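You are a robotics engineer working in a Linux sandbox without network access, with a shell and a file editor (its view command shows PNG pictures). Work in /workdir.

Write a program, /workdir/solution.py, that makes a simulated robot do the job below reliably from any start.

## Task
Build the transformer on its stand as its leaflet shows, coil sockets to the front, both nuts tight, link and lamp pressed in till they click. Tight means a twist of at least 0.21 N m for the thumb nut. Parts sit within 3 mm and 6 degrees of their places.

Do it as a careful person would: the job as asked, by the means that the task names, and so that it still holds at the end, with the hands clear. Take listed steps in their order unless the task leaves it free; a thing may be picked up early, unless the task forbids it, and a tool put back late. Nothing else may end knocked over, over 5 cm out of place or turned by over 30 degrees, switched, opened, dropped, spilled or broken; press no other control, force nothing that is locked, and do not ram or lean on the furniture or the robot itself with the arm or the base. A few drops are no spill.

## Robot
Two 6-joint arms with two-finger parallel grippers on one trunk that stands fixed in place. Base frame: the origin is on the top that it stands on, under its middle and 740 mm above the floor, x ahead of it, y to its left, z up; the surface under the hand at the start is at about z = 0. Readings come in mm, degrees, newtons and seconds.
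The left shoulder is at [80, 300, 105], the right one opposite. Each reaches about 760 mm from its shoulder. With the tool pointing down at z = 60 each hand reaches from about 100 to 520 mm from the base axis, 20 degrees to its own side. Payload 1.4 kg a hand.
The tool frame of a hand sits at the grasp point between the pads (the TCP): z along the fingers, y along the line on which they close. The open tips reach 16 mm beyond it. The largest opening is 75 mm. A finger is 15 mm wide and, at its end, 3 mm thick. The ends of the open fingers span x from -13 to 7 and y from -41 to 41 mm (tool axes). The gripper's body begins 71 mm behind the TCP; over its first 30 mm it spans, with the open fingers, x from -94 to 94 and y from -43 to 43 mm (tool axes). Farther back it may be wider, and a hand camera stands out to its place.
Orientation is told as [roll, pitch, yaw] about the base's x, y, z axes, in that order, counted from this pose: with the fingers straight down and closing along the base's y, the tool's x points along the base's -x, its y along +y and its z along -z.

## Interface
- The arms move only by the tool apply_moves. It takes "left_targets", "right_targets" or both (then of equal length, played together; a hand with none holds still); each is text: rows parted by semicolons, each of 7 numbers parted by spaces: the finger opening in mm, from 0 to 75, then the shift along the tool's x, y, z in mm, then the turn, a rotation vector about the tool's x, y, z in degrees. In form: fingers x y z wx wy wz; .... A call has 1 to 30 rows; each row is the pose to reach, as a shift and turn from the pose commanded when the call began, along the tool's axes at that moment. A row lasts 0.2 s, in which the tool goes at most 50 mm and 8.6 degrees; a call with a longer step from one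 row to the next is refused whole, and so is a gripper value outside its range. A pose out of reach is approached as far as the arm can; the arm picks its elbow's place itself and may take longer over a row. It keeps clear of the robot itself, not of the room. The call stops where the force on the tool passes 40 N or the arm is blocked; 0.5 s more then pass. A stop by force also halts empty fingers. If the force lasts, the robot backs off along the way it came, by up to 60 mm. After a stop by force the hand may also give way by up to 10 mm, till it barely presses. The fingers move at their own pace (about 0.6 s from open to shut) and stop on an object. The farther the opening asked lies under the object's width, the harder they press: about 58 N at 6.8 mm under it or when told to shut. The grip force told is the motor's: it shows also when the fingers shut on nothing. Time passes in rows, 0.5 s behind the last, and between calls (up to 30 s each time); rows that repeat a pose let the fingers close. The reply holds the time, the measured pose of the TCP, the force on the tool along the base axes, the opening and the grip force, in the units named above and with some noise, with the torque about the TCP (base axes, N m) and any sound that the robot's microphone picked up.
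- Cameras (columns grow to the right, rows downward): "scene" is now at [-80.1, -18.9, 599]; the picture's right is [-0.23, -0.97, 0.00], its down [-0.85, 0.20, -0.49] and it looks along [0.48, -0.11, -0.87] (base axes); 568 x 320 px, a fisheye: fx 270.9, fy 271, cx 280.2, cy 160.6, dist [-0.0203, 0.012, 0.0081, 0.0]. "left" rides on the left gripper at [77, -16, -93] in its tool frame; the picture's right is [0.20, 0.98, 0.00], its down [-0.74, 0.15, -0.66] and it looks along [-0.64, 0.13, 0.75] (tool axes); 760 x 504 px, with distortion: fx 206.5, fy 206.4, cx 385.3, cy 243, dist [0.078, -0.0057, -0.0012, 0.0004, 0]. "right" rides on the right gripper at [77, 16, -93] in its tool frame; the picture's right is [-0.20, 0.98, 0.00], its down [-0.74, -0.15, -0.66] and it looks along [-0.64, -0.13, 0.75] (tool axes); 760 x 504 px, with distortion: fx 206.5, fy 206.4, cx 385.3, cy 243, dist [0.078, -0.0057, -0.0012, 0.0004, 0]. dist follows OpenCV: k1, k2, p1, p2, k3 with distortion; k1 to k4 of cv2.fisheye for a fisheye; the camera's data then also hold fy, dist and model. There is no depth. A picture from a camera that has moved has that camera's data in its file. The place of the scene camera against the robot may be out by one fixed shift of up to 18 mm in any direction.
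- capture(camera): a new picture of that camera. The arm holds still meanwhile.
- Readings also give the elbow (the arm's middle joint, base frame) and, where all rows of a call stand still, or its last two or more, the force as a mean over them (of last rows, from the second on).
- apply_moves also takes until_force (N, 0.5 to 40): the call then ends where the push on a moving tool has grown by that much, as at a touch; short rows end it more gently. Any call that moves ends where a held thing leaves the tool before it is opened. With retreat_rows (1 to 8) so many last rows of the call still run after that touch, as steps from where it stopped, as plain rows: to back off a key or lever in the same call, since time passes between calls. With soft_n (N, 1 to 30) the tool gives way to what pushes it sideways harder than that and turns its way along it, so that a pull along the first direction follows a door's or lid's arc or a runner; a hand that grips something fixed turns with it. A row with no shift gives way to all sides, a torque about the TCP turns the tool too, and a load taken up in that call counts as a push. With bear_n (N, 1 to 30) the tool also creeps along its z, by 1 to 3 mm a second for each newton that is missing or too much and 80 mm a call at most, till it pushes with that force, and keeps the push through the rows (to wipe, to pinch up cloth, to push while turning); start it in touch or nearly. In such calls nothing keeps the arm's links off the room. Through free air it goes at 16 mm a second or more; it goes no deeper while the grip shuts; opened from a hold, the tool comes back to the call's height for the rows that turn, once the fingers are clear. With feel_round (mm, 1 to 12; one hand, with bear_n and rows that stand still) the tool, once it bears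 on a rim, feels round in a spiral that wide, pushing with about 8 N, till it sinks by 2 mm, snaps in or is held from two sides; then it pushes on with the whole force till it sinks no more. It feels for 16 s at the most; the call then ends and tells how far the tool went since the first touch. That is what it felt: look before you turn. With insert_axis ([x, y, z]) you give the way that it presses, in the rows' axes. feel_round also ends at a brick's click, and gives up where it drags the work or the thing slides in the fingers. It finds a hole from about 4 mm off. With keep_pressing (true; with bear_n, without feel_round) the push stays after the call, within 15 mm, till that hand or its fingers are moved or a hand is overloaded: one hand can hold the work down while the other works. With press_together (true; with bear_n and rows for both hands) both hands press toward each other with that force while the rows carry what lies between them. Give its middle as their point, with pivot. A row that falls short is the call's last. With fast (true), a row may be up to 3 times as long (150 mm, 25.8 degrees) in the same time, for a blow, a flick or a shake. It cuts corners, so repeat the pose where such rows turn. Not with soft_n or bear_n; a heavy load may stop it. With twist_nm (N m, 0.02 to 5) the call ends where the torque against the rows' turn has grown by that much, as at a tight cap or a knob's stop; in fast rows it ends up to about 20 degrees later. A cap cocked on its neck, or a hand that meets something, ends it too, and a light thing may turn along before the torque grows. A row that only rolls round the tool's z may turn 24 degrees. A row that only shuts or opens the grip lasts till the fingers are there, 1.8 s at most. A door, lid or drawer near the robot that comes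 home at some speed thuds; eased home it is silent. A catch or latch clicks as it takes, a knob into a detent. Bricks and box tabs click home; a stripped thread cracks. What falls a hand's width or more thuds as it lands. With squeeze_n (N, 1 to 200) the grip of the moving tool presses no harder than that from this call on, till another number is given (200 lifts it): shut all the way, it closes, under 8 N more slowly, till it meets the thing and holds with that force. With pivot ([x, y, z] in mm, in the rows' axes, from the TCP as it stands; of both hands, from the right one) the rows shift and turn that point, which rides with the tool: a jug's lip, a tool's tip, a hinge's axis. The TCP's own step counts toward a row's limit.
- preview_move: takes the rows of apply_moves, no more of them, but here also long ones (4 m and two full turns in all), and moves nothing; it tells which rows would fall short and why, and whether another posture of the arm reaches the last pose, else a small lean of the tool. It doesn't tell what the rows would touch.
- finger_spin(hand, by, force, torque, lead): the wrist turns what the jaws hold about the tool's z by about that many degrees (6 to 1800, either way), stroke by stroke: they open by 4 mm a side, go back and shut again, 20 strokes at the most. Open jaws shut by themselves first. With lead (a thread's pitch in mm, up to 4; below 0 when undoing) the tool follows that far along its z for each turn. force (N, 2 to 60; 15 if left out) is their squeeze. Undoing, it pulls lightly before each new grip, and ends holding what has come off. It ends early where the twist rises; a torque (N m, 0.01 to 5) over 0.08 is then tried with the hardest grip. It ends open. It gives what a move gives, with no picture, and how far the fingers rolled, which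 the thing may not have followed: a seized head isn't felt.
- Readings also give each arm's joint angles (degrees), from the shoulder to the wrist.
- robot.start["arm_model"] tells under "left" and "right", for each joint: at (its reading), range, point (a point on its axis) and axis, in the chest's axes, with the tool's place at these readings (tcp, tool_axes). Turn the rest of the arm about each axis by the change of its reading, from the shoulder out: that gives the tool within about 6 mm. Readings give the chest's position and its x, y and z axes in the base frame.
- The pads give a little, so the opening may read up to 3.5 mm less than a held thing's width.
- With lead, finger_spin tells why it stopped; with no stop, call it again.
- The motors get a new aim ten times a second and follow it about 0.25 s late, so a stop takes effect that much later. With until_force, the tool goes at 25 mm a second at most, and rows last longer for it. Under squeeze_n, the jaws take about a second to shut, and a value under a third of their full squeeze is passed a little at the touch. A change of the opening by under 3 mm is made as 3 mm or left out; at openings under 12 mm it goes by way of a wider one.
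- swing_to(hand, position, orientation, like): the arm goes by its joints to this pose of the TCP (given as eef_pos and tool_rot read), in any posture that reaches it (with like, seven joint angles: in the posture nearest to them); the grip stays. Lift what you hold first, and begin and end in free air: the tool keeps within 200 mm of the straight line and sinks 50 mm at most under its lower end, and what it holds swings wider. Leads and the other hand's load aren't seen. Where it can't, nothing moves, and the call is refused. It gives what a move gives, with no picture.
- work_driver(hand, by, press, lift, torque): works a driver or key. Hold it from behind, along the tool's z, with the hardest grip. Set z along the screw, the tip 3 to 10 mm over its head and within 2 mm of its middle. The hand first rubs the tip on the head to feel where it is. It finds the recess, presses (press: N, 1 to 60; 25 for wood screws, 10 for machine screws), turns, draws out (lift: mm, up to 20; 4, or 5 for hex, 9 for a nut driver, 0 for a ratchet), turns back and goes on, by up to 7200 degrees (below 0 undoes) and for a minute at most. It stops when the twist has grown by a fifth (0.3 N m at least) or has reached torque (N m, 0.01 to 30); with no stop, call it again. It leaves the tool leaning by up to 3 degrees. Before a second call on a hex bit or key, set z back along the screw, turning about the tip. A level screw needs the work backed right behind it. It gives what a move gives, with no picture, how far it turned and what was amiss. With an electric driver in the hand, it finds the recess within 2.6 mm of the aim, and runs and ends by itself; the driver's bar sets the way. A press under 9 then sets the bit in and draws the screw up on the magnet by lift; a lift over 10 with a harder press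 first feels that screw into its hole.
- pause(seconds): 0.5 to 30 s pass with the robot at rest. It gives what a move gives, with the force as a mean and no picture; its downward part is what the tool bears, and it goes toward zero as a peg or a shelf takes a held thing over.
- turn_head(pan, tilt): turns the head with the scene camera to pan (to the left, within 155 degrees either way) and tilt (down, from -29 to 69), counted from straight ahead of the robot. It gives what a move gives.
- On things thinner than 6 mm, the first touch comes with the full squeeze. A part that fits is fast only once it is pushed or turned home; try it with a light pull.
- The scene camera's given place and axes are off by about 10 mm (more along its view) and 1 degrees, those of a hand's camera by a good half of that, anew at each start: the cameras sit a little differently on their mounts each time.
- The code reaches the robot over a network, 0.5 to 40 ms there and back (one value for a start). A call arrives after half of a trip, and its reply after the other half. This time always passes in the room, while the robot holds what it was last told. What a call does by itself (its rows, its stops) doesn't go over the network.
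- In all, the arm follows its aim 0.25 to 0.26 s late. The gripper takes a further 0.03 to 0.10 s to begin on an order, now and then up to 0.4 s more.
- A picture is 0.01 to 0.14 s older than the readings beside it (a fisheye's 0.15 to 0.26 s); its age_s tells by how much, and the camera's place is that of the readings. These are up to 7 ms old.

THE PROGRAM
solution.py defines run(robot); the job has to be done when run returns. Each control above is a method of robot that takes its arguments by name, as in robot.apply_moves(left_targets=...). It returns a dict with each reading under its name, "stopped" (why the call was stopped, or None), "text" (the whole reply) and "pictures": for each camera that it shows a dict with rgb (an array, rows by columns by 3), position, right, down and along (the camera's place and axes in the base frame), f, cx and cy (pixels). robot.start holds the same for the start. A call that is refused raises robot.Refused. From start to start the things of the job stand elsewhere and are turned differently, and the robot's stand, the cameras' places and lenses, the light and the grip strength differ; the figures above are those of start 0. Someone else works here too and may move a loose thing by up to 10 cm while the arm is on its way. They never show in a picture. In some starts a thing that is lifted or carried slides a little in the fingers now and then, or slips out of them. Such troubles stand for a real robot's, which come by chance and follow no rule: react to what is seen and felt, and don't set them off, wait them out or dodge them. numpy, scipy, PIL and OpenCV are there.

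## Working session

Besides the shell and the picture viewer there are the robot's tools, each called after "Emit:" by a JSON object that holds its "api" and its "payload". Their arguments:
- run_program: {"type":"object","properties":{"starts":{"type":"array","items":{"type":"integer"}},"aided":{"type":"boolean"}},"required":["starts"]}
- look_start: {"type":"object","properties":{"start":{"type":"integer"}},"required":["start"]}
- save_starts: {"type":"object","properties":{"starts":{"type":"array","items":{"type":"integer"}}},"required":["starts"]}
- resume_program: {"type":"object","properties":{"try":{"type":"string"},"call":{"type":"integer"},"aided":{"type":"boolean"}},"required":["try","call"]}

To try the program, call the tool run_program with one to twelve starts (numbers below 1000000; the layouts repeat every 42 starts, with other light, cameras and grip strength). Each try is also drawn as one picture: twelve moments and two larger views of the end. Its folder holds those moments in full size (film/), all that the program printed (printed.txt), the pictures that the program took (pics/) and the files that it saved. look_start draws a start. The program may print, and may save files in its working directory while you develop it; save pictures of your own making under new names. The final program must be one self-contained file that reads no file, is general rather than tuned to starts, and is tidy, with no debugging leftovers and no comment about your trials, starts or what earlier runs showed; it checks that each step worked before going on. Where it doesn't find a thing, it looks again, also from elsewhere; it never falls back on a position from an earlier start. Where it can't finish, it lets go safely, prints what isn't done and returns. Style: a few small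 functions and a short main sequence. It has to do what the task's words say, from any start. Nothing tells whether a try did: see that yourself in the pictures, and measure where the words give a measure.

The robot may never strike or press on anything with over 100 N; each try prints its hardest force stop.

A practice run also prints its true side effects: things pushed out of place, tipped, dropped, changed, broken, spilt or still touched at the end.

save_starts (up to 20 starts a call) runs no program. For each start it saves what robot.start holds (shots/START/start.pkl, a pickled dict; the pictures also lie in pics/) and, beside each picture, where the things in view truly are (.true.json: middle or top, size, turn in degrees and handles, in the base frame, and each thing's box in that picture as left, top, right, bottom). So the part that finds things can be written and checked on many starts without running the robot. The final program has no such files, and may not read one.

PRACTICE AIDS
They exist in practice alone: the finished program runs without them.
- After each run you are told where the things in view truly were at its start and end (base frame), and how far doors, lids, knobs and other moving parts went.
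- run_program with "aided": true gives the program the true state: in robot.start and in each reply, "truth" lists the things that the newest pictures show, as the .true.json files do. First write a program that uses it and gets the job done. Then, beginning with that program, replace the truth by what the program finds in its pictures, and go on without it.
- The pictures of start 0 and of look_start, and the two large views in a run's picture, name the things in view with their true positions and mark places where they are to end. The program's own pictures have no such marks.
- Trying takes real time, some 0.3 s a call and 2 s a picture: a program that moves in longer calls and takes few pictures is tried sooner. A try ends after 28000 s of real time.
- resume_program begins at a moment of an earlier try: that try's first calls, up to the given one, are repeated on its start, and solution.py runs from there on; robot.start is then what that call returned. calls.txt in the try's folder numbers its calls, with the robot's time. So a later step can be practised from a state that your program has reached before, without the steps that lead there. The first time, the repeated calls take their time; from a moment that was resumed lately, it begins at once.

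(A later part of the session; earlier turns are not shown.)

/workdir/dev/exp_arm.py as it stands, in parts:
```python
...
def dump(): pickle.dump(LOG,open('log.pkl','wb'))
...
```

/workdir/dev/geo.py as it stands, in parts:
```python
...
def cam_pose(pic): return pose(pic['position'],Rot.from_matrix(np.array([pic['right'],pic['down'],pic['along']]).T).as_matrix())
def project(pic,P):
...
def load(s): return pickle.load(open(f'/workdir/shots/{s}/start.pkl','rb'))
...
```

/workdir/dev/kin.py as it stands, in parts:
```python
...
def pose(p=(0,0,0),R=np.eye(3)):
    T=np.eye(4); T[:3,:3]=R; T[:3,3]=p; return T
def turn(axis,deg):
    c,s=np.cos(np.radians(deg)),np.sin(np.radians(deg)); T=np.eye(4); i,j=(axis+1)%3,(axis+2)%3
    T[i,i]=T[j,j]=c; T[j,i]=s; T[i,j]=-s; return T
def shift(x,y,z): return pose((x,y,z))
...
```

View /workdir/pics/s.png

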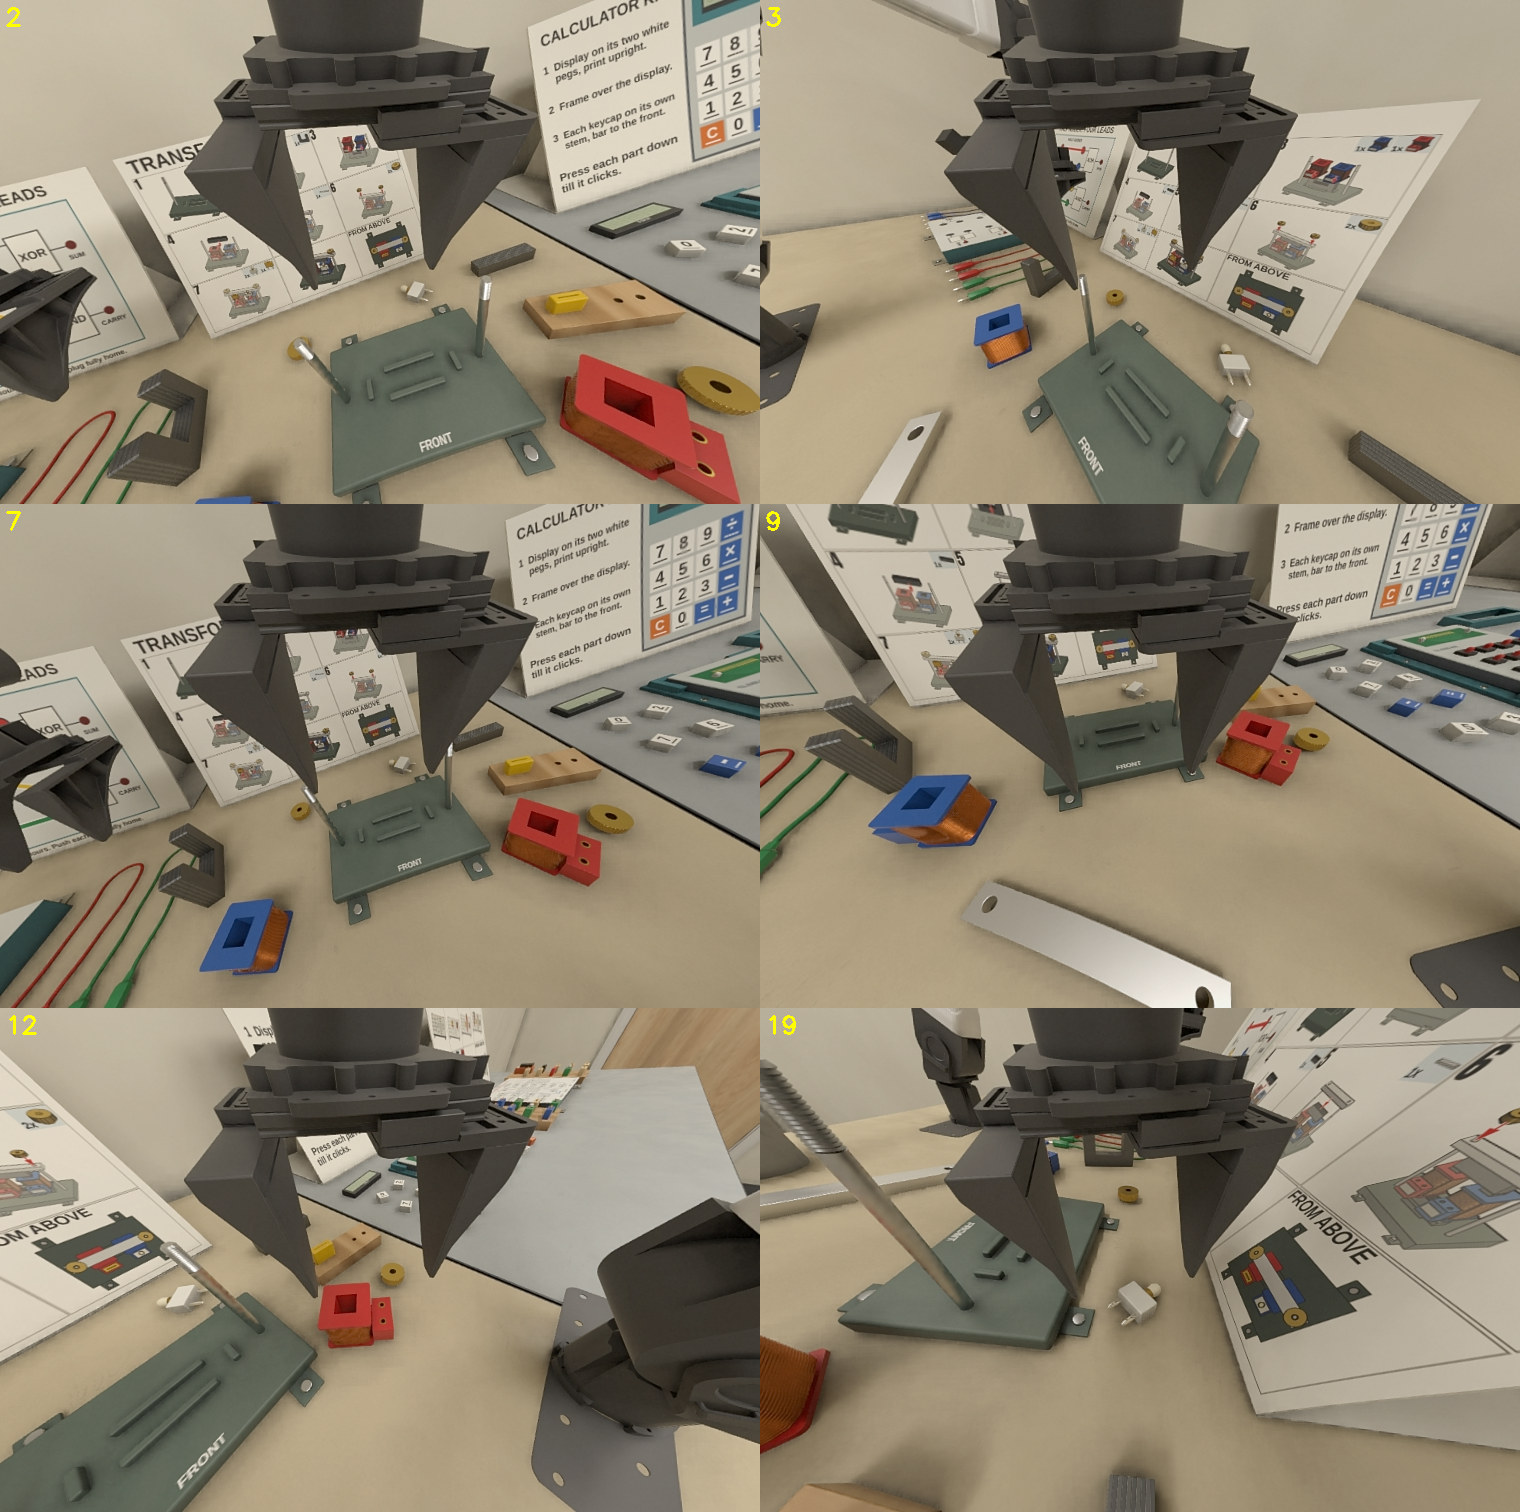

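```bash
cd /workdir/dev; cat > zoom.py <<'EOF'
from geo import *
import sys
def virt(pic,target,half,size=380,T=None,gam=.7):
    T=cam_pose(pic) if T is None else T
    z=np.array(target,float)-T[:3,3]; d=np.linalg.norm(z); z/=d; x=np.cross(z,[0,0,1]); x/=np.linalg.norm(x); y=np.cross(z,x)
    g=np.linspace(-half,half,size); P=z*d+g[None,:,None]*x+g[:,None,None]*y
    uv=project(pic,P@T[:3,:3]).astype(np.float32)
    im=cv2.remap(pic['rgb'],uv[...,0],uv[...,1],cv2.INTER_CUBIC)
    return (255*(im/255.)**gam).astype(np.uint8)
if __name__=='__main__':
    L=[x for x in pickle.load(open('../runs/006_start24/log.pkl','rb')) if x[0]=='pic']
    t={}
    for l in L:
        for x in l[4]: t[x['name']+(str(x['centre'][1]>0) if 'nut' in x['name'] else '')]=x['centre']
    ims=[]
    for n,h,ids in [('red coil',60,[2,13,14,15]),('white lamp block',45,[4,18,19,15]),('thumb nutFalse',35,[2,13,14,6]),('yellow bridging link',60,[1,14,15,16])]:
        ims.append(np.hstack([virt(L[i][2],t[n],h) for i in ids]))
    cv2.imwrite('../pics/s.png',np.vstack(ims)[...,::-1])
EOF
python3 zoom.py
```

```text
(no output)
```

View /workdir/pics/s.png

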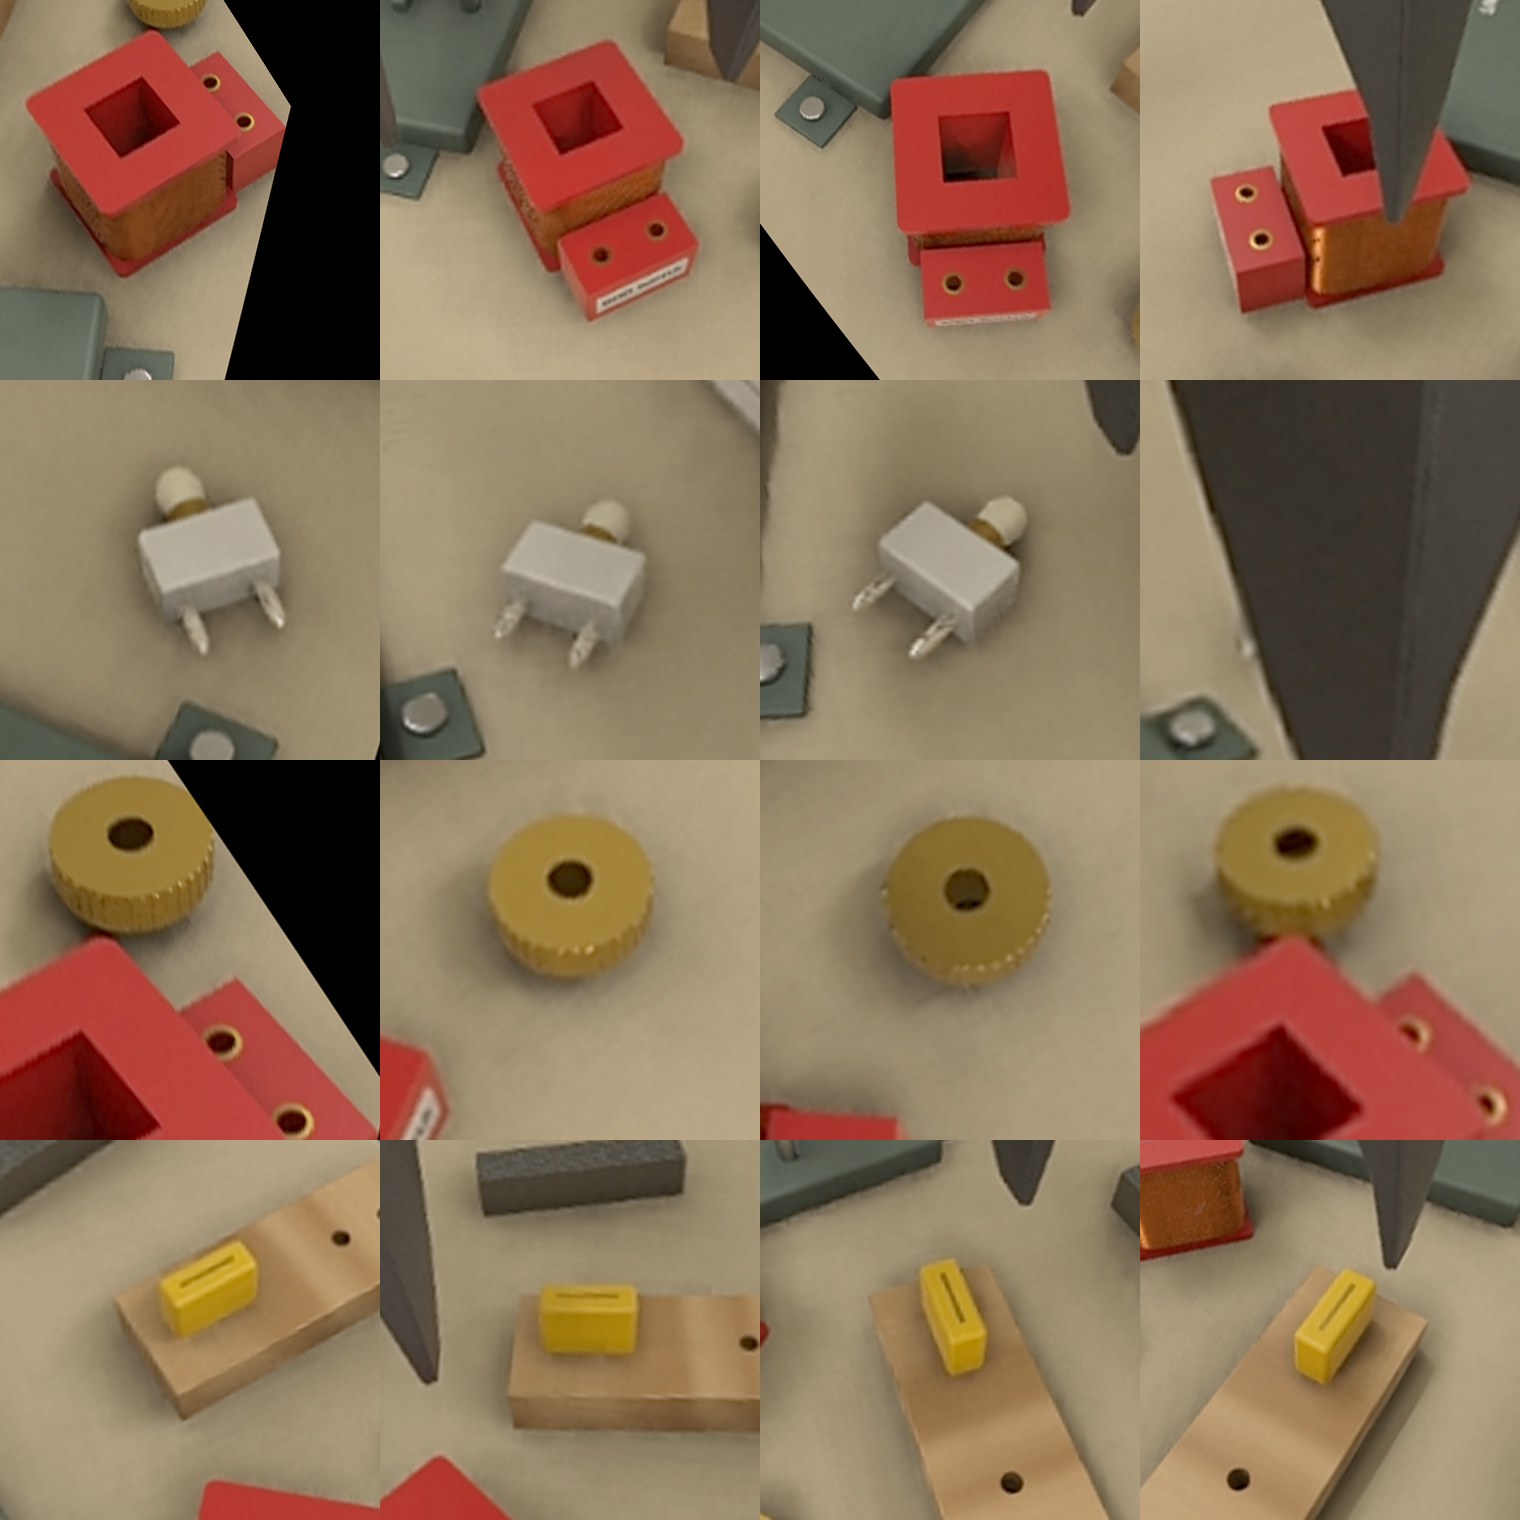

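```bash
cd /workdir/dev; cat > vis.py <<'EOF'
from kin import *
from geo import project,cam_pose
from scipy.spatial import ConvexHull
inv=np.linalg.inv
def apply(T,P): return P@T[:3,:3].T+T[:3,3]
def unit(v): return v/(np.linalg.norm(v,axis=-1,keepdims=True)+1e-12)
def twist(v): return pose(v[:3],Rot.from_rotvec(v[3:],degrees=True).as_matrix())
def untwist(T): return np.r_[T[:3,3],Rot.from_matrix(T[:3,:3]).as_rotvec(degrees=True)]
def box(x,y,z,r=0.): return np.array([(a,b,c) for a in x for b in y for c in z],float),r
def ring(x,y,r,z,n=24):
    a=np.arange(n)*2*np.pi/n; return np.c_[x+r*np.cos(a),y+r*np.sin(a),np.full(n,z)]
def rod(x,y,*rz,n=24): return np.vstack([ring(x,y,r,z,n) for r,z in rz]),0.
def sym(h): return (-h,h)
class Model:
    def __init__(s,solids,marks=(),step=2.5):
        s.solids=solids; s.marks=marks; s.planes=[]; E=[]; s.ids=[]
        off=0
        for V,r in solids:
            h=ConvexHull(V); eq=h.equations
            s.planes.append(np.unique(eq.round(5),axis=0))
            for f,nb in enumerate(h.neighbors):
                for k,g in enumerate(nb):
                    c=eq[f,:3]@eq[g,:3]
                    if g>f and c<0.9995:
                        i,j=np.delete(h.simplices[f],k); E.append((off+i,off+j,eq[f,:3],eq[g,:3],r,c<.75))
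            off+=len(V)
        for V,n in marks:
            for i in range(len(V)): E.append((off+i,off+(i+1)%len(V),n,n,0,True))
            off+=len(V)
        V=s.V=np.vstack([v for v,_ in list(solids)+list(marks)])
        S=[]
        for i,j,a,b,r,c in E:
            L=np.linalg.norm(V[i]-V[j]); n=max(1,round(L/step))
            for t in (np.arange(n)+.5)/n:
                if min(t,1-t)*L>=r: S.append(np.r_[i,j,t,a,b,r,c,L/n])
        S=np.array(S); i,j,t=S[:,0].astype(int),S[:,1].astype(int),S[:,2:3]
        P=V[i]*(1-t)+V[j]*t; a,b=S[:,3:6],S[:,6:9]
        s.A=np.vstack(s.planes); s.first=np.cumsum([0]+[len(p) for p in s.planes])[:-1]
        cnt=sum((s.depth(P+.2*(u*a+v*b))<0).astype(int) for u in(-1,1) for v in(-1,1))
        keep=np.where((a*b).sum(1)<.3,cnt%2==1,s.depth(P+.2*(a+b))>0)
        S=S[keep]; s.i,s.j,s.t=i[keep],j[keep],t[keep]; s.P=P[keep]; s.tan=unit(V[s.j]-V[s.i])
        s.a,s.b,s.r,s.sharp,s.len=S[:,3:6],S[:,6:9],S[:,9:10],S[:,10]>0,S[:,11]
    def depth(s,P):
        return np.maximum.reduceat(P@s.A[:,:3].T+s.A[:,3],s.first,axis=1).min(1)
    def hides(s,eye,P,slack=.6):
        e=s.A[:,:3]@eye+s.A[:,3]+slack*.25; p=P@s.A[:,:3].T+s.A[:,3]+slack*.25
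        with np.errstate(all='ignore'): t=e/(e-p)
        t0=np.maximum.reduceat(np.where(e>0,np.where(p>0,2,t),0),s.first,axis=1)
        t1=np.minimum.reduceat(np.where((e<=0)&(p>0),t,1),s.first,axis=1)
        return (t0<t1).any(1)
    def outline(s,eye):
        v=eye-s.P; fa,fb=(s.a*v).sum(1)>0,(s.b*v).sum(1)>0
        k=np.flatnonzero((fa!=fb)|(fa&fb&s.sharp)); sil=(fa!=fb)[k]
        k,sil=[x[~s.hides(eye,s.P[k])] for x in (k,sil)]
        mid=s.a[k]+s.b[k]; m=unit(np.cross(s.tan[k],v[k])); m*=np.sign((m*mid).sum(1,keepdims=True))
        return k,s.r[k]*(np.where(sil[:,None],m,unit(mid))-mid),sil
def prep(pic):
    if 'img' not in pic:
        f=cv2.GaussianBlur(pic['rgb'].astype(np.float32),(0,0),.6)
        pic['img']=f@np.array([[.58,.58,.58],[1.06,-1.06,0],[.61,.61,-1.22]],np.float32).T
    return pic['img']
def sample(img,uv):
    uv=uv.astype(np.float32); sh=uv.shape[:-1]; uv=uv.reshape(sh[0],-1,2)
    return cv2.remap(img,uv[...,0],uv[...,1],cv2.INTER_CUBIC,borderMode=cv2.BORDER_REPLICATE).reshape(sh+(-1,))
def edges(pic,C,model,T,blockers=()):
    """visible samples"""
    M=inv(C)@T; eye=inv(M)[:3,3]; k,d,sil=model.outline(eye); P=model.P[k]+d; Q=apply(M,P)
    uv=project(pic,Q); H,W=pic['rgb'].shape[:2]
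    ok=(Q[:,2]>.25*np.linalg.norm(Q,axis=1))&(uv[:,0]>4)&(uv[:,0]<W-5)&(uv[:,1]>4)&(uv[:,1]<H-5)
    for m,B in blockers:
        i=np.flatnonzero(ok)
        if len(i): ok[i]=~m.hides(apply(inv(B),C[:3,3]),apply(inv(B)@T,P[i]))
    if 'mask' in pic: ok[ok]=pic['mask'][uv[ok,1].round().astype(int),uv[ok,0].round().astype(int)]==0
    k,P,Q,uv,sil=k[ok],P[ok],Q[ok],uv[ok],sil[ok]
    t=project(pic,Q+.5*model.tan[k]@M[:3,:3].T)-uv; px=np.linalg.norm(t,axis=1)*2*model.len[k]; t=unit(t)
    return dict(k=k,P=P,uv=uv,n=np.c_[-t[:,1],t[:,0]],t=t,sil=sil,px=np.minimum(px/3,1))
def search(pic,e,R):
    o=np.arange(-R-1,R+1.01,.5)
    uv=e['uv'][:,None,None]+o[None,:,None,None]*e['n'][:,None,None]+np.array([-1.,0,1])[None,None,:,None]*e['t'][:,None,None]
    v=sample(prep(pic),uv).mean(2); g=np.linalg.norm(v[:,2:]-v[:,:-2],axis=2); o=o[1:-1]
    c=g[:,1:-1]; peak=(c>=g[:,:-2])&(c>g[:,2:]); sc=peak*c/(c+20)*np.exp(-.5*(o[1:-1]/(.6*R))**2)
    i=sc.argmax(1); r=np.arange(len(i)); a,b,c=g[r,i],g[r,i+1],g[r,i+2]
    off=o[i+1]+.25*(a-c)/np.minimum(a-2*b+c,-1e-6)
    w=np.where(sc[r,i]>0,b*b/(b*b+12**2),0)
    return np.clip(off,-R,R),w
def draw(pic,C,items,blockers=(),scale=2,gam=.7):
    im=cv2.resize((255*(pic['rgb']/255.)**gam).astype(np.uint8),None,fx=scale,fy=scale,interpolation=cv2.INTER_CUBIC)
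    for m,T in items:
        e=edges(pic,C,m,T,[b for b in list(items)+list(blockers) if b[1] is not T])
        for u,s in zip(e['uv'],e['sil']): cv2.circle(im,tuple(((u+.5)*scale*4-2).round().astype(int)),3,(0,255,0) if s else (0,255,255),-1,8,2)
    return im
def fit(views,items,T,sig,prior=None,radii=(10,7,5,3,2,2),blockers=()):
    """items: list of (model, pose in group frame); T group pose; sig prior sigmas in group frame"""
    prior=T if prior is None else prior; L=np.diag(1/np.array(sig,float)**2)
    for R in radii:
        obs=[]
        for pic,C in views:
            for m,G in items:
                e=edges(pic,C,m,T@G,[(a,T@b) for a,b in items if b is not G]+list(blockers))
                if len(e['k']):
                    off,w=search(pic,e,R); obs.append((pic,inv(C),apply(G,e['P']),e['uv']+off[:,None]*e['n'],e['n'],w*e['px']))
        if not obs: return T,0,None
        w0=np.concatenate([o[5] for o in obs])
        def res(T): return np.concatenate([((project(p,apply(Ci@T,P))-u)*n).sum(1) for p,Ci,P,u,n,_ in obs])
        r=res(T); J=np.stack([(res(T@twist(np.eye(6)[i]*.05))-r)/.05 for i in range(6)],1)
        x=np.zeros(6); d=untwist(inv(prior)@T)
        for it in range(6):
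            w=w0/(1+((r+J@x)/max(.4,R*.5*.7**it))**2)**2/1.**2
            Hh=J.T@(J*w[:,None])+L; x=-np.linalg.solve(Hh,J.T@(w*r)+L@d)
        T=T@twist(x)
    return T,(w0*(abs(r+J@x)<.8)).sum()/max(len(r),1),Hh
EOF
cat > models.py <<'EOF'
from vis import *
UP=np.array([0,0,1.])
D0=dict(sx0=-70,sx1=60,sy=90,sz0=2,sz1=14,sr=2,py=75,pr=4,pz=135,rx0=11,rx1=15,ry=30,rz=19,ex=10,ey0=46,ey1=50,
 fy=62,fw=11,fl=22,fz=2,bs=20,cl=25,cz=20,
 fl_t=3,fl_h=24,hole=11,wind=21,bx0=24,bx1=45,by=19,bz=21,sock=34.5,sockr=2.3,
 bh=75,bhr=5.5,nr=15,nh=4.2,nz0=0,lz0=14,lz1=34,lr=1,lb=5,lbz=40,kz0=14,kr=1.5)
def shapes(D):
    g=type('D',(),D); S={}
    S['stand']=([box((g.sx0,g.sx1),sym(g.sy),(g.sz0,g.sz1),g.sr)]+[rod(0,s*g.py,(g.pr,g.sz1),(g.pr,g.pz),n=16) for s in(-1,1)]
      +[box((s*g.rx0,s*g.rx1),sym(g.ry),(g.sz1,g.rz),.7) for s in(-1,1)]+[box(sym(g.ex),(s*g.ey0,s*g.ey1),(g.sz1,g.rz),.7) for s in(-1,1)]
      +[box(x,(s*(g.fy-g.fw),s*(g.fy+g.fw)),(0,g.fz)) for s in(-1,1) for x in((g.sx0-g.fl,g.sx0+3),(g.sx1-3,g.sx1+g.fl))],[])
    S['core']=([box(sym(10),sym(45),(0,g.cz))]+[box(sym(10),(s*g.cl,s*45),(0,70)) for s in(-1,1)],[])
    S['yoke']=([box(sym(10),sym(45),(0,20))],[])
    S['bar']=([box(sym(12),sym(90),(0,12))],[(ring(0,s*g.bh,g.bhr,12,16),UP) for s in(-1,1)])
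    S['nut']=([rod(0,0,(g.nr,g.nz0),(g.nr,15),n=32)],[(ring(0,0,g.nh,15,12),UP)])
    h=g.hole
    S['coil']=([box(sym(g.fl_h),sym(g.fl_h),(0,g.fl_t)),box(sym(g.fl_h),sym(g.fl_h),(46-g.fl_t,46)),box(sym(g.wind),sym(g.wind),(g.fl_t,46-g.fl_t),0),box((-g.bx1,-g.bx0),sym(g.by),(0,g.bz))],
       [(np.array([(-h,-h,46),(h,-h,46),(h,h,46),(-h,h,46.)]),UP)]+[(ring(-g.sock,s*9.5,g.sockr,g.bz,8),UP) for s in(-1,1)])
    pins=[rod(0,s*9.5,(1,0),(2,3),(2,14),n=8) for s in(-1,1)]
    S['lamp']=([box(sym(8),sym(15),(g.lz0,g.lz1),g.lr),rod(0,0,(g.lb,g.lz1),(g.lb,g.lbz),n=12),rod(0,0,(4.8,40.4),(6,43),(5.8,45.7),(4.3,48.2),(1.5,49.8),n=12)]+pins,[])
    S['link']=([box(sym(6),sym(15),(g.kz0,36),g.kr)]+pins,[])
    S['holder']=([box(sym(22),sym(56),(0,20))],[(ring(0,a*31+s*9.5,2.7,20,8),UP) for s in(-1,1) for a in(-1,1)])
    return S
def truth_pose(x):
    n=x['name']; c=x['centre']; y=x.get('yaw',0)
    kind=[k for k in('core','coil','yoke','bar','nut','link','lamp','holder') if k in n.split()]
    if not kind: return None
    kind=kind[0]; T=pose(c)@turn(2,y-90)
    if kind=='coil': return kind,pose((c[0],c[1],0))@turn(2,y+90)@shift(10.5,0,0)
    if x['tilt']>45: T=T@turn(1,90)
    return kind,T@shift(0,0,-x['size'][2]/2)
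EOF
cat > t4.py <<'EOF'
from models import *
import sys
L=[x for x in pickle.load(open('../runs/006_start24/log.pkl','rb')) if x[0]=='pic']
M={k:Model(*v) for k,v in shapes(D0).items()}
tr={}
for l in L:
    for x in l[4]:
        p=truth_pose(x)
        if p: tr[x['name']+(str(x['centre'][1]>0) if 'nut' in x['name'] else '')]=p
items=[(M[k],T) for k,T in tr.values()]+[(M['stand'],shift(345,-70,0))]
ims=[draw(L[i][2],cam_pose(L[i][2]),items)[:560][::-1,::-1,::-1] for i in (2,3,19)]
cv2.imwrite('../pics/s.png',np.vstack(ims))
EOF
time python3 t4.py
```

```text
real	0m1.036s
user	0m1.091s
sys	0m0.125s
```

View /workdir/pics/s.png

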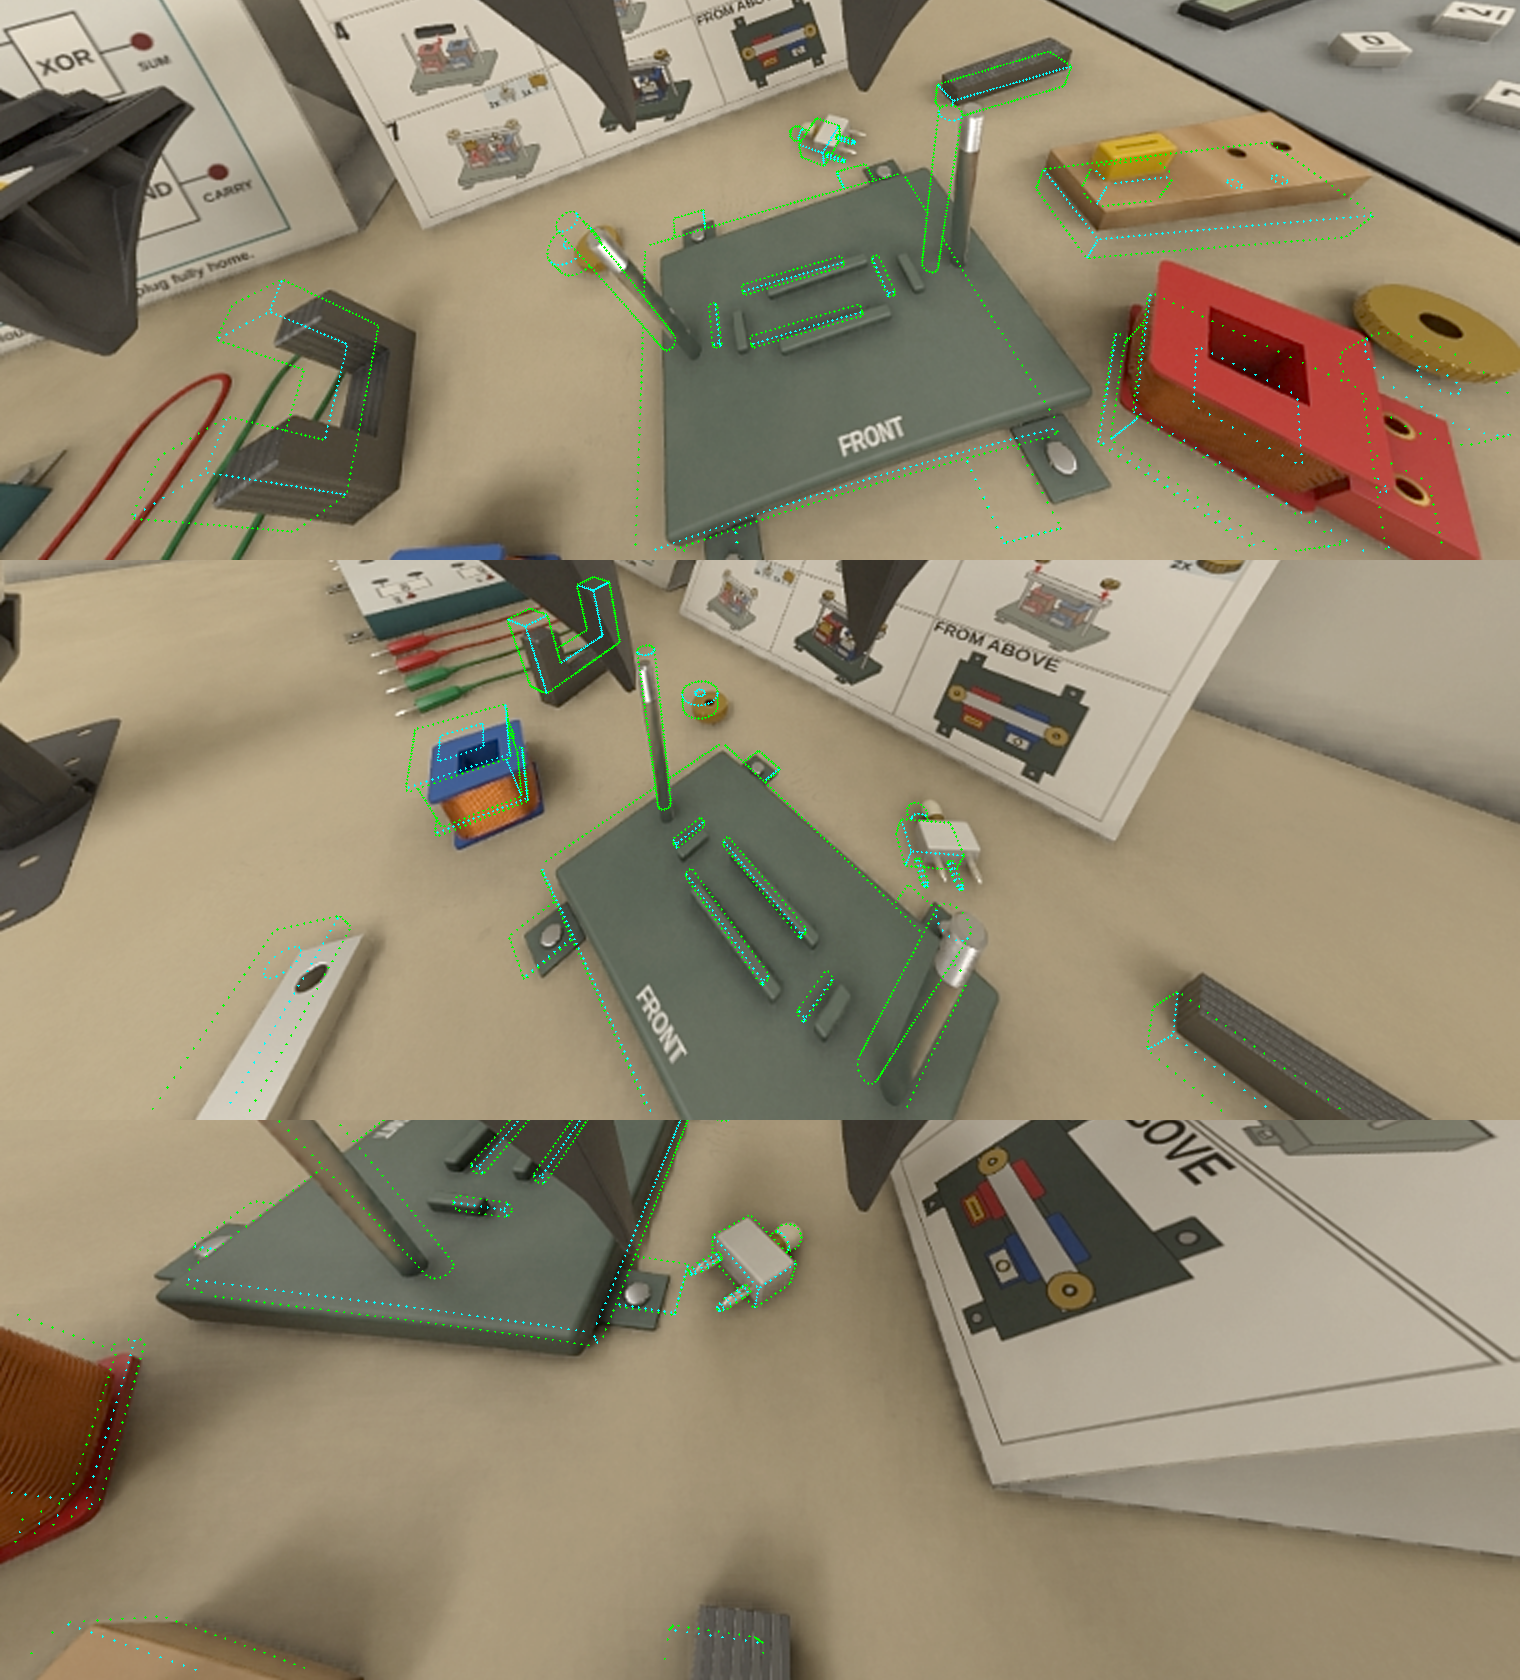

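```bash
cd /workdir/dev; cat > ba.py <<'EOF'
from models import *
from scipy.optimize import least_squares
import scipy.sparse as sp
np.set_printoptions(precision=2,suppress=True,linewidth=170)
def add_masks(L):
    for side in('left','right'):
        P=[l[2] for l in L if l[1]==side]
        if not P: continue
        m=(np.array([cv2.blur(p['rgb'],(3,3)).max(2) for p in P]).max(0)<110).astype(np.uint8)
        m=cv2.dilate(cv2.morphologyEx(m,cv2.MORPH_OPEN,np.ones((3,3))),np.ones((9,9)))
        for p in P: p['mask']=m
def locate_cam(pic,C,items,tries=12,seed=0):
    rng=np.random.default_rng(seed); best=(-1,C)
    loc=[(m,inv(C)@T) for m,T in items]
    es=[edges(pic,np.eye(4),m,T) for m,T in loc]
    P=np.vstack([apply(T,e['P']) for (m,T),e in zip(loc,es)])[::2]; n=np.vstack([e['n'] for e in es])[::2]
    g=cv2.GaussianBlur(prep(pic),(0,0),1.5); gx=cv2.Sobel(g,-1,1,0)/8; gy=cv2.Sobel(g,-1,0,1)/8
    X=rng.normal(size=(1500,6))*[5,5,5,2,2,2]; sc=[]
    for x in X:
        uv=project(pic,apply(twist(x),P))[:,None]
        v=np.linalg.norm(sample(gx,uv)[:,0]*n[:,:1]+sample(gy,uv)[:,0]*n[:,1:],axis=1); sc.append((v/(v+5)).mean())
    for i in np.argsort(sc)[::-1][:tries]:
        T,q,H=fit([(pic,np.eye(4))],loc,twist(X[i]),[15,15,15,5,5,5],prior=np.eye(4),radii=(8,5,3,2))
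        if q>best[0]: best=(q,C@inv(T))
    return best
def joint(pics,Cs,objs,D,free,R=3,truth=None):
    S=shapes(D); M={k:Model(*v) for k,v in S.items()}; obs=[]
    for pi,(pic,C) in enumerate(zip(pics,Cs)):
        if C is None: continue
        for oi,(k,T) in enumerate(objs):
            e=edges(pic,C,M[k],T,[(M[a],b) for a,b in objs if b is not T])
            if len(e['k'])>5:
                off,w=search(pic,e,R); m=M[k]; kk=e['k']
                obs.append((pi,oi,m.i[kk],m.j[kk],m.t[kk],e['P']-m.P[kk],e['uv']+off[:,None]*e['n'],e['n'],w*e['px']))
    def verts(D): return {k:np.vstack([v for v,_ in list(s[0])+list(s[1])]) for k,s in shapes(D).items()}
    V0=verts(D); dV=[verts({**D,f:D[f]+1}) for f in free]
    nc,no=len(pics),len(objs); N=6*nc+6*no+len(free); Js=[];rs=[];ws=[]
    for pi,oi,i,j,t,d,u,n,w in obs:
        k,T=objs[oi]; C=Cs[pi]
        f=lambda C,T,V:((project(pics[pi],apply(inv(C)@T,V[i]*(1-t)+V[j]*t+d))-u)*n).sum(1)
        r=f(C,T,V0[k]); J=np.zeros((len(r),N))
        for a in range(6):
            X=twist(np.eye(6)[a]*.02); J[:,6*pi+a]=(f(C@X,T,V0[k])-r)/.02; J[:,6*nc+6*oi+a]=(f(C,pose(T[:3,3])@X@pose(R=T[:3,:3]),V0[k])-r)/.02
        for a,v in enumerate(dV):
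            if abs(v[k]-V0[k]).max()>0: J[:,6*nc+6*no+a]=(f(C,T,V0[k]+(v[k]-V0[k])*.02)-r)/.02
        Js.append(sp.csr_matrix(J)); rs.append(r); ws.append(w)
    J=sp.vstack(Js).tocsr(); r=np.concatenate(rs); w0=np.concatenate(ws)
    Ld=np.full(N,1e-2); b=np.zeros(N)
    for oi,(k,T) in enumerate(objs):
        s=6*nc+6*oi; Ld[s+2:s+5]=1e6
        if truth[oi] is not None:
            Ld[s:s+2]=10; b[s:s+2]=(T-truth[oi])[:2,3]
    Ld[6*nc+6*no:]=.5
    x=np.zeros(N)
    for it in range(6):
        w=w0/(1+((r+J@x)/max(.4,R*.5*.7**it))**2)**2
        H=(J.T@sp.diags(w)@J).toarray()+np.diag(Ld); x=-np.linalg.solve(H,J.T@(w*r)+Ld*b)
    Cs=[None if C is None else C@twist(x[6*i:6*i+6]) for i,C in enumerate(Cs)]
    objs=[(k,pose(T[:3,3])@twist(x[6*nc+6*i:6*nc+6*i+6])@pose(R=T[:3,:3])) for i,(k,T) in enumerate(objs)]
    D={**D,**{f:round(float(D[f]+x[6*nc+6*no+a]),2) for a,f in enumerate(free)}}
    print('inl',(w0*(abs(r+J@x)<.7)).sum()/w0.sum(),np.median(abs(r+J@x)))
    return Cs,objs,D
def load_run(path):
    L=[x for x in pickle.load(open(path,'rb')) if x[0]=='pic']; tr={}
    for l in L:
        for x in l[4]:
            p=truth_pose(x)
            if p: tr[x['name']+(str(x['centre'][1]>-100) if 'nut' in x['name'] else '')]=p
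    return L,list(tr.values())
EOF
cat > t5.py <<'EOF'
from ba import *
L,objs=load_run('../runs/006_start24/log.pkl'); add_masks(L)
D={**D0,'py':77,'ry':30,'sx0':-75,'sx1':55}
M={k:Model(*v) for k,v in shapes(D).items()}
pics=[l[2] for l in L]; Cs=[]
for i,p in enumerate(pics):
    q,C=locate_cam(p,cam_pose(p),[(M[k],T) for k,T in objs],tries=4); Cs.append(C)
    print(i,round(q,2),untwist(inv(cam_pose(p))@C),flush=True)
pickle.dump(Cs,open('cs.pkl','wb'))
items=[(M[k],T) for k,T in objs]+[(M['stand'],shift(345,-70,0))]
ims=[draw(L[i][2],Cs[i],items)[:560][::-1,::-1,::-1] for i in (2,3,7)]
cv2.imwrite('../pics/s.png',np.vstack(ims))
EOF
time python3 t5.py
```

```text
0 0.51 [ 0.86 -2.11 -9.27 -1.53  0.4   2.98]
1 0.46 [  3.88  -4.75 -10.16  -1.35   0.45   3.03]
2 0.43 [  4.81  -5.33 -10.37  -0.9    0.52   2.96]
3 0.42 [ 5.76 -7.58 -6.87 -2.24 -0.09  2.32]
4 0.34 [ 7.39 -2.63 -3.08 -1.93 -1.34  1.2 ]
5 0.44 [ 6.73 -8.72 -9.07 -2.04  0.47  2.46]
6 0.36 [  2.91  -4.43 -13.21   0.31   0.67   2.98]
7 0.4 [  3.51  -7.7  -10.98  -1.     0.84   3.17]
8 0.4 [ 3.3  -8.43 -9.94 -0.77  0.94  3.24]
9 0.45 [ 3.6  -7.89 -9.35 -0.54  0.82  3.18]
10 0.43 [ 5.25 -8.1  -7.56 -0.41  0.84  3.61]
11 0.42 [ 4.08 -9.25 -9.8  -1.05  0.99  3.16]
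12 0.42 [  0.66  -4.63 -11.72  -0.13   1.16   3.47]
13 0.46 [ 5.56 -9.4  -6.56 -2.55  0.05  2.81]
14 0.53 [ 2.3  -7.34 -8.34 -1.97  0.72  3.08]
15 0.4 [ 7.1  -6.31 -5.8  -2.24 -1.91  1.12]
16 0.46 [ 7.46 -5.87 -6.05 -2.32 -1.9   0.77]
17 0.56 [ 2.92 -8.12 -6.75 -2.36  0.05  2.48]
18 0.38 [ 6.23 -7.36 -5.23 -2.4  -1.35  1.44]
19 0.39 [ 6.21 -4.89 -5.97 -1.77 -1.91  0.92]
20 0.49 [-3.28  1.66 -6.88  0.48  2.47 -2.98]
21 0.45 [-4.51  7.8  -5.59  1.18  3.71 -2.38]
22 0.39 [-4.08  4.72 -2.9   0.5   4.17 -1.84]
23 0.27 [ 1.7  -1.11 -7.48  1.    2.25 -3.05]
24 0.31 [-5.69 -2.75 -9.31  0.68  1.85 -3.83]
25 0.32 [-4.63 -1.03 -8.48  0.62  2.09 -3.31]
26 0.4 [-3.57  4.01 -3.43  0.45  3.11 -2.26]
27 0.44 [-2.08  4.42  0.16 -0.18  3.52 -2.17]
28 0.29 [ 0.6   0.17 -7.    0.77  2.74 -2.34]
29 0.39 [-6.29 -3.92 -8.74  0.58  1.92 -3.8 ]
real	0m28.835s
user	0m28.671s
sys	0m0.404s
```

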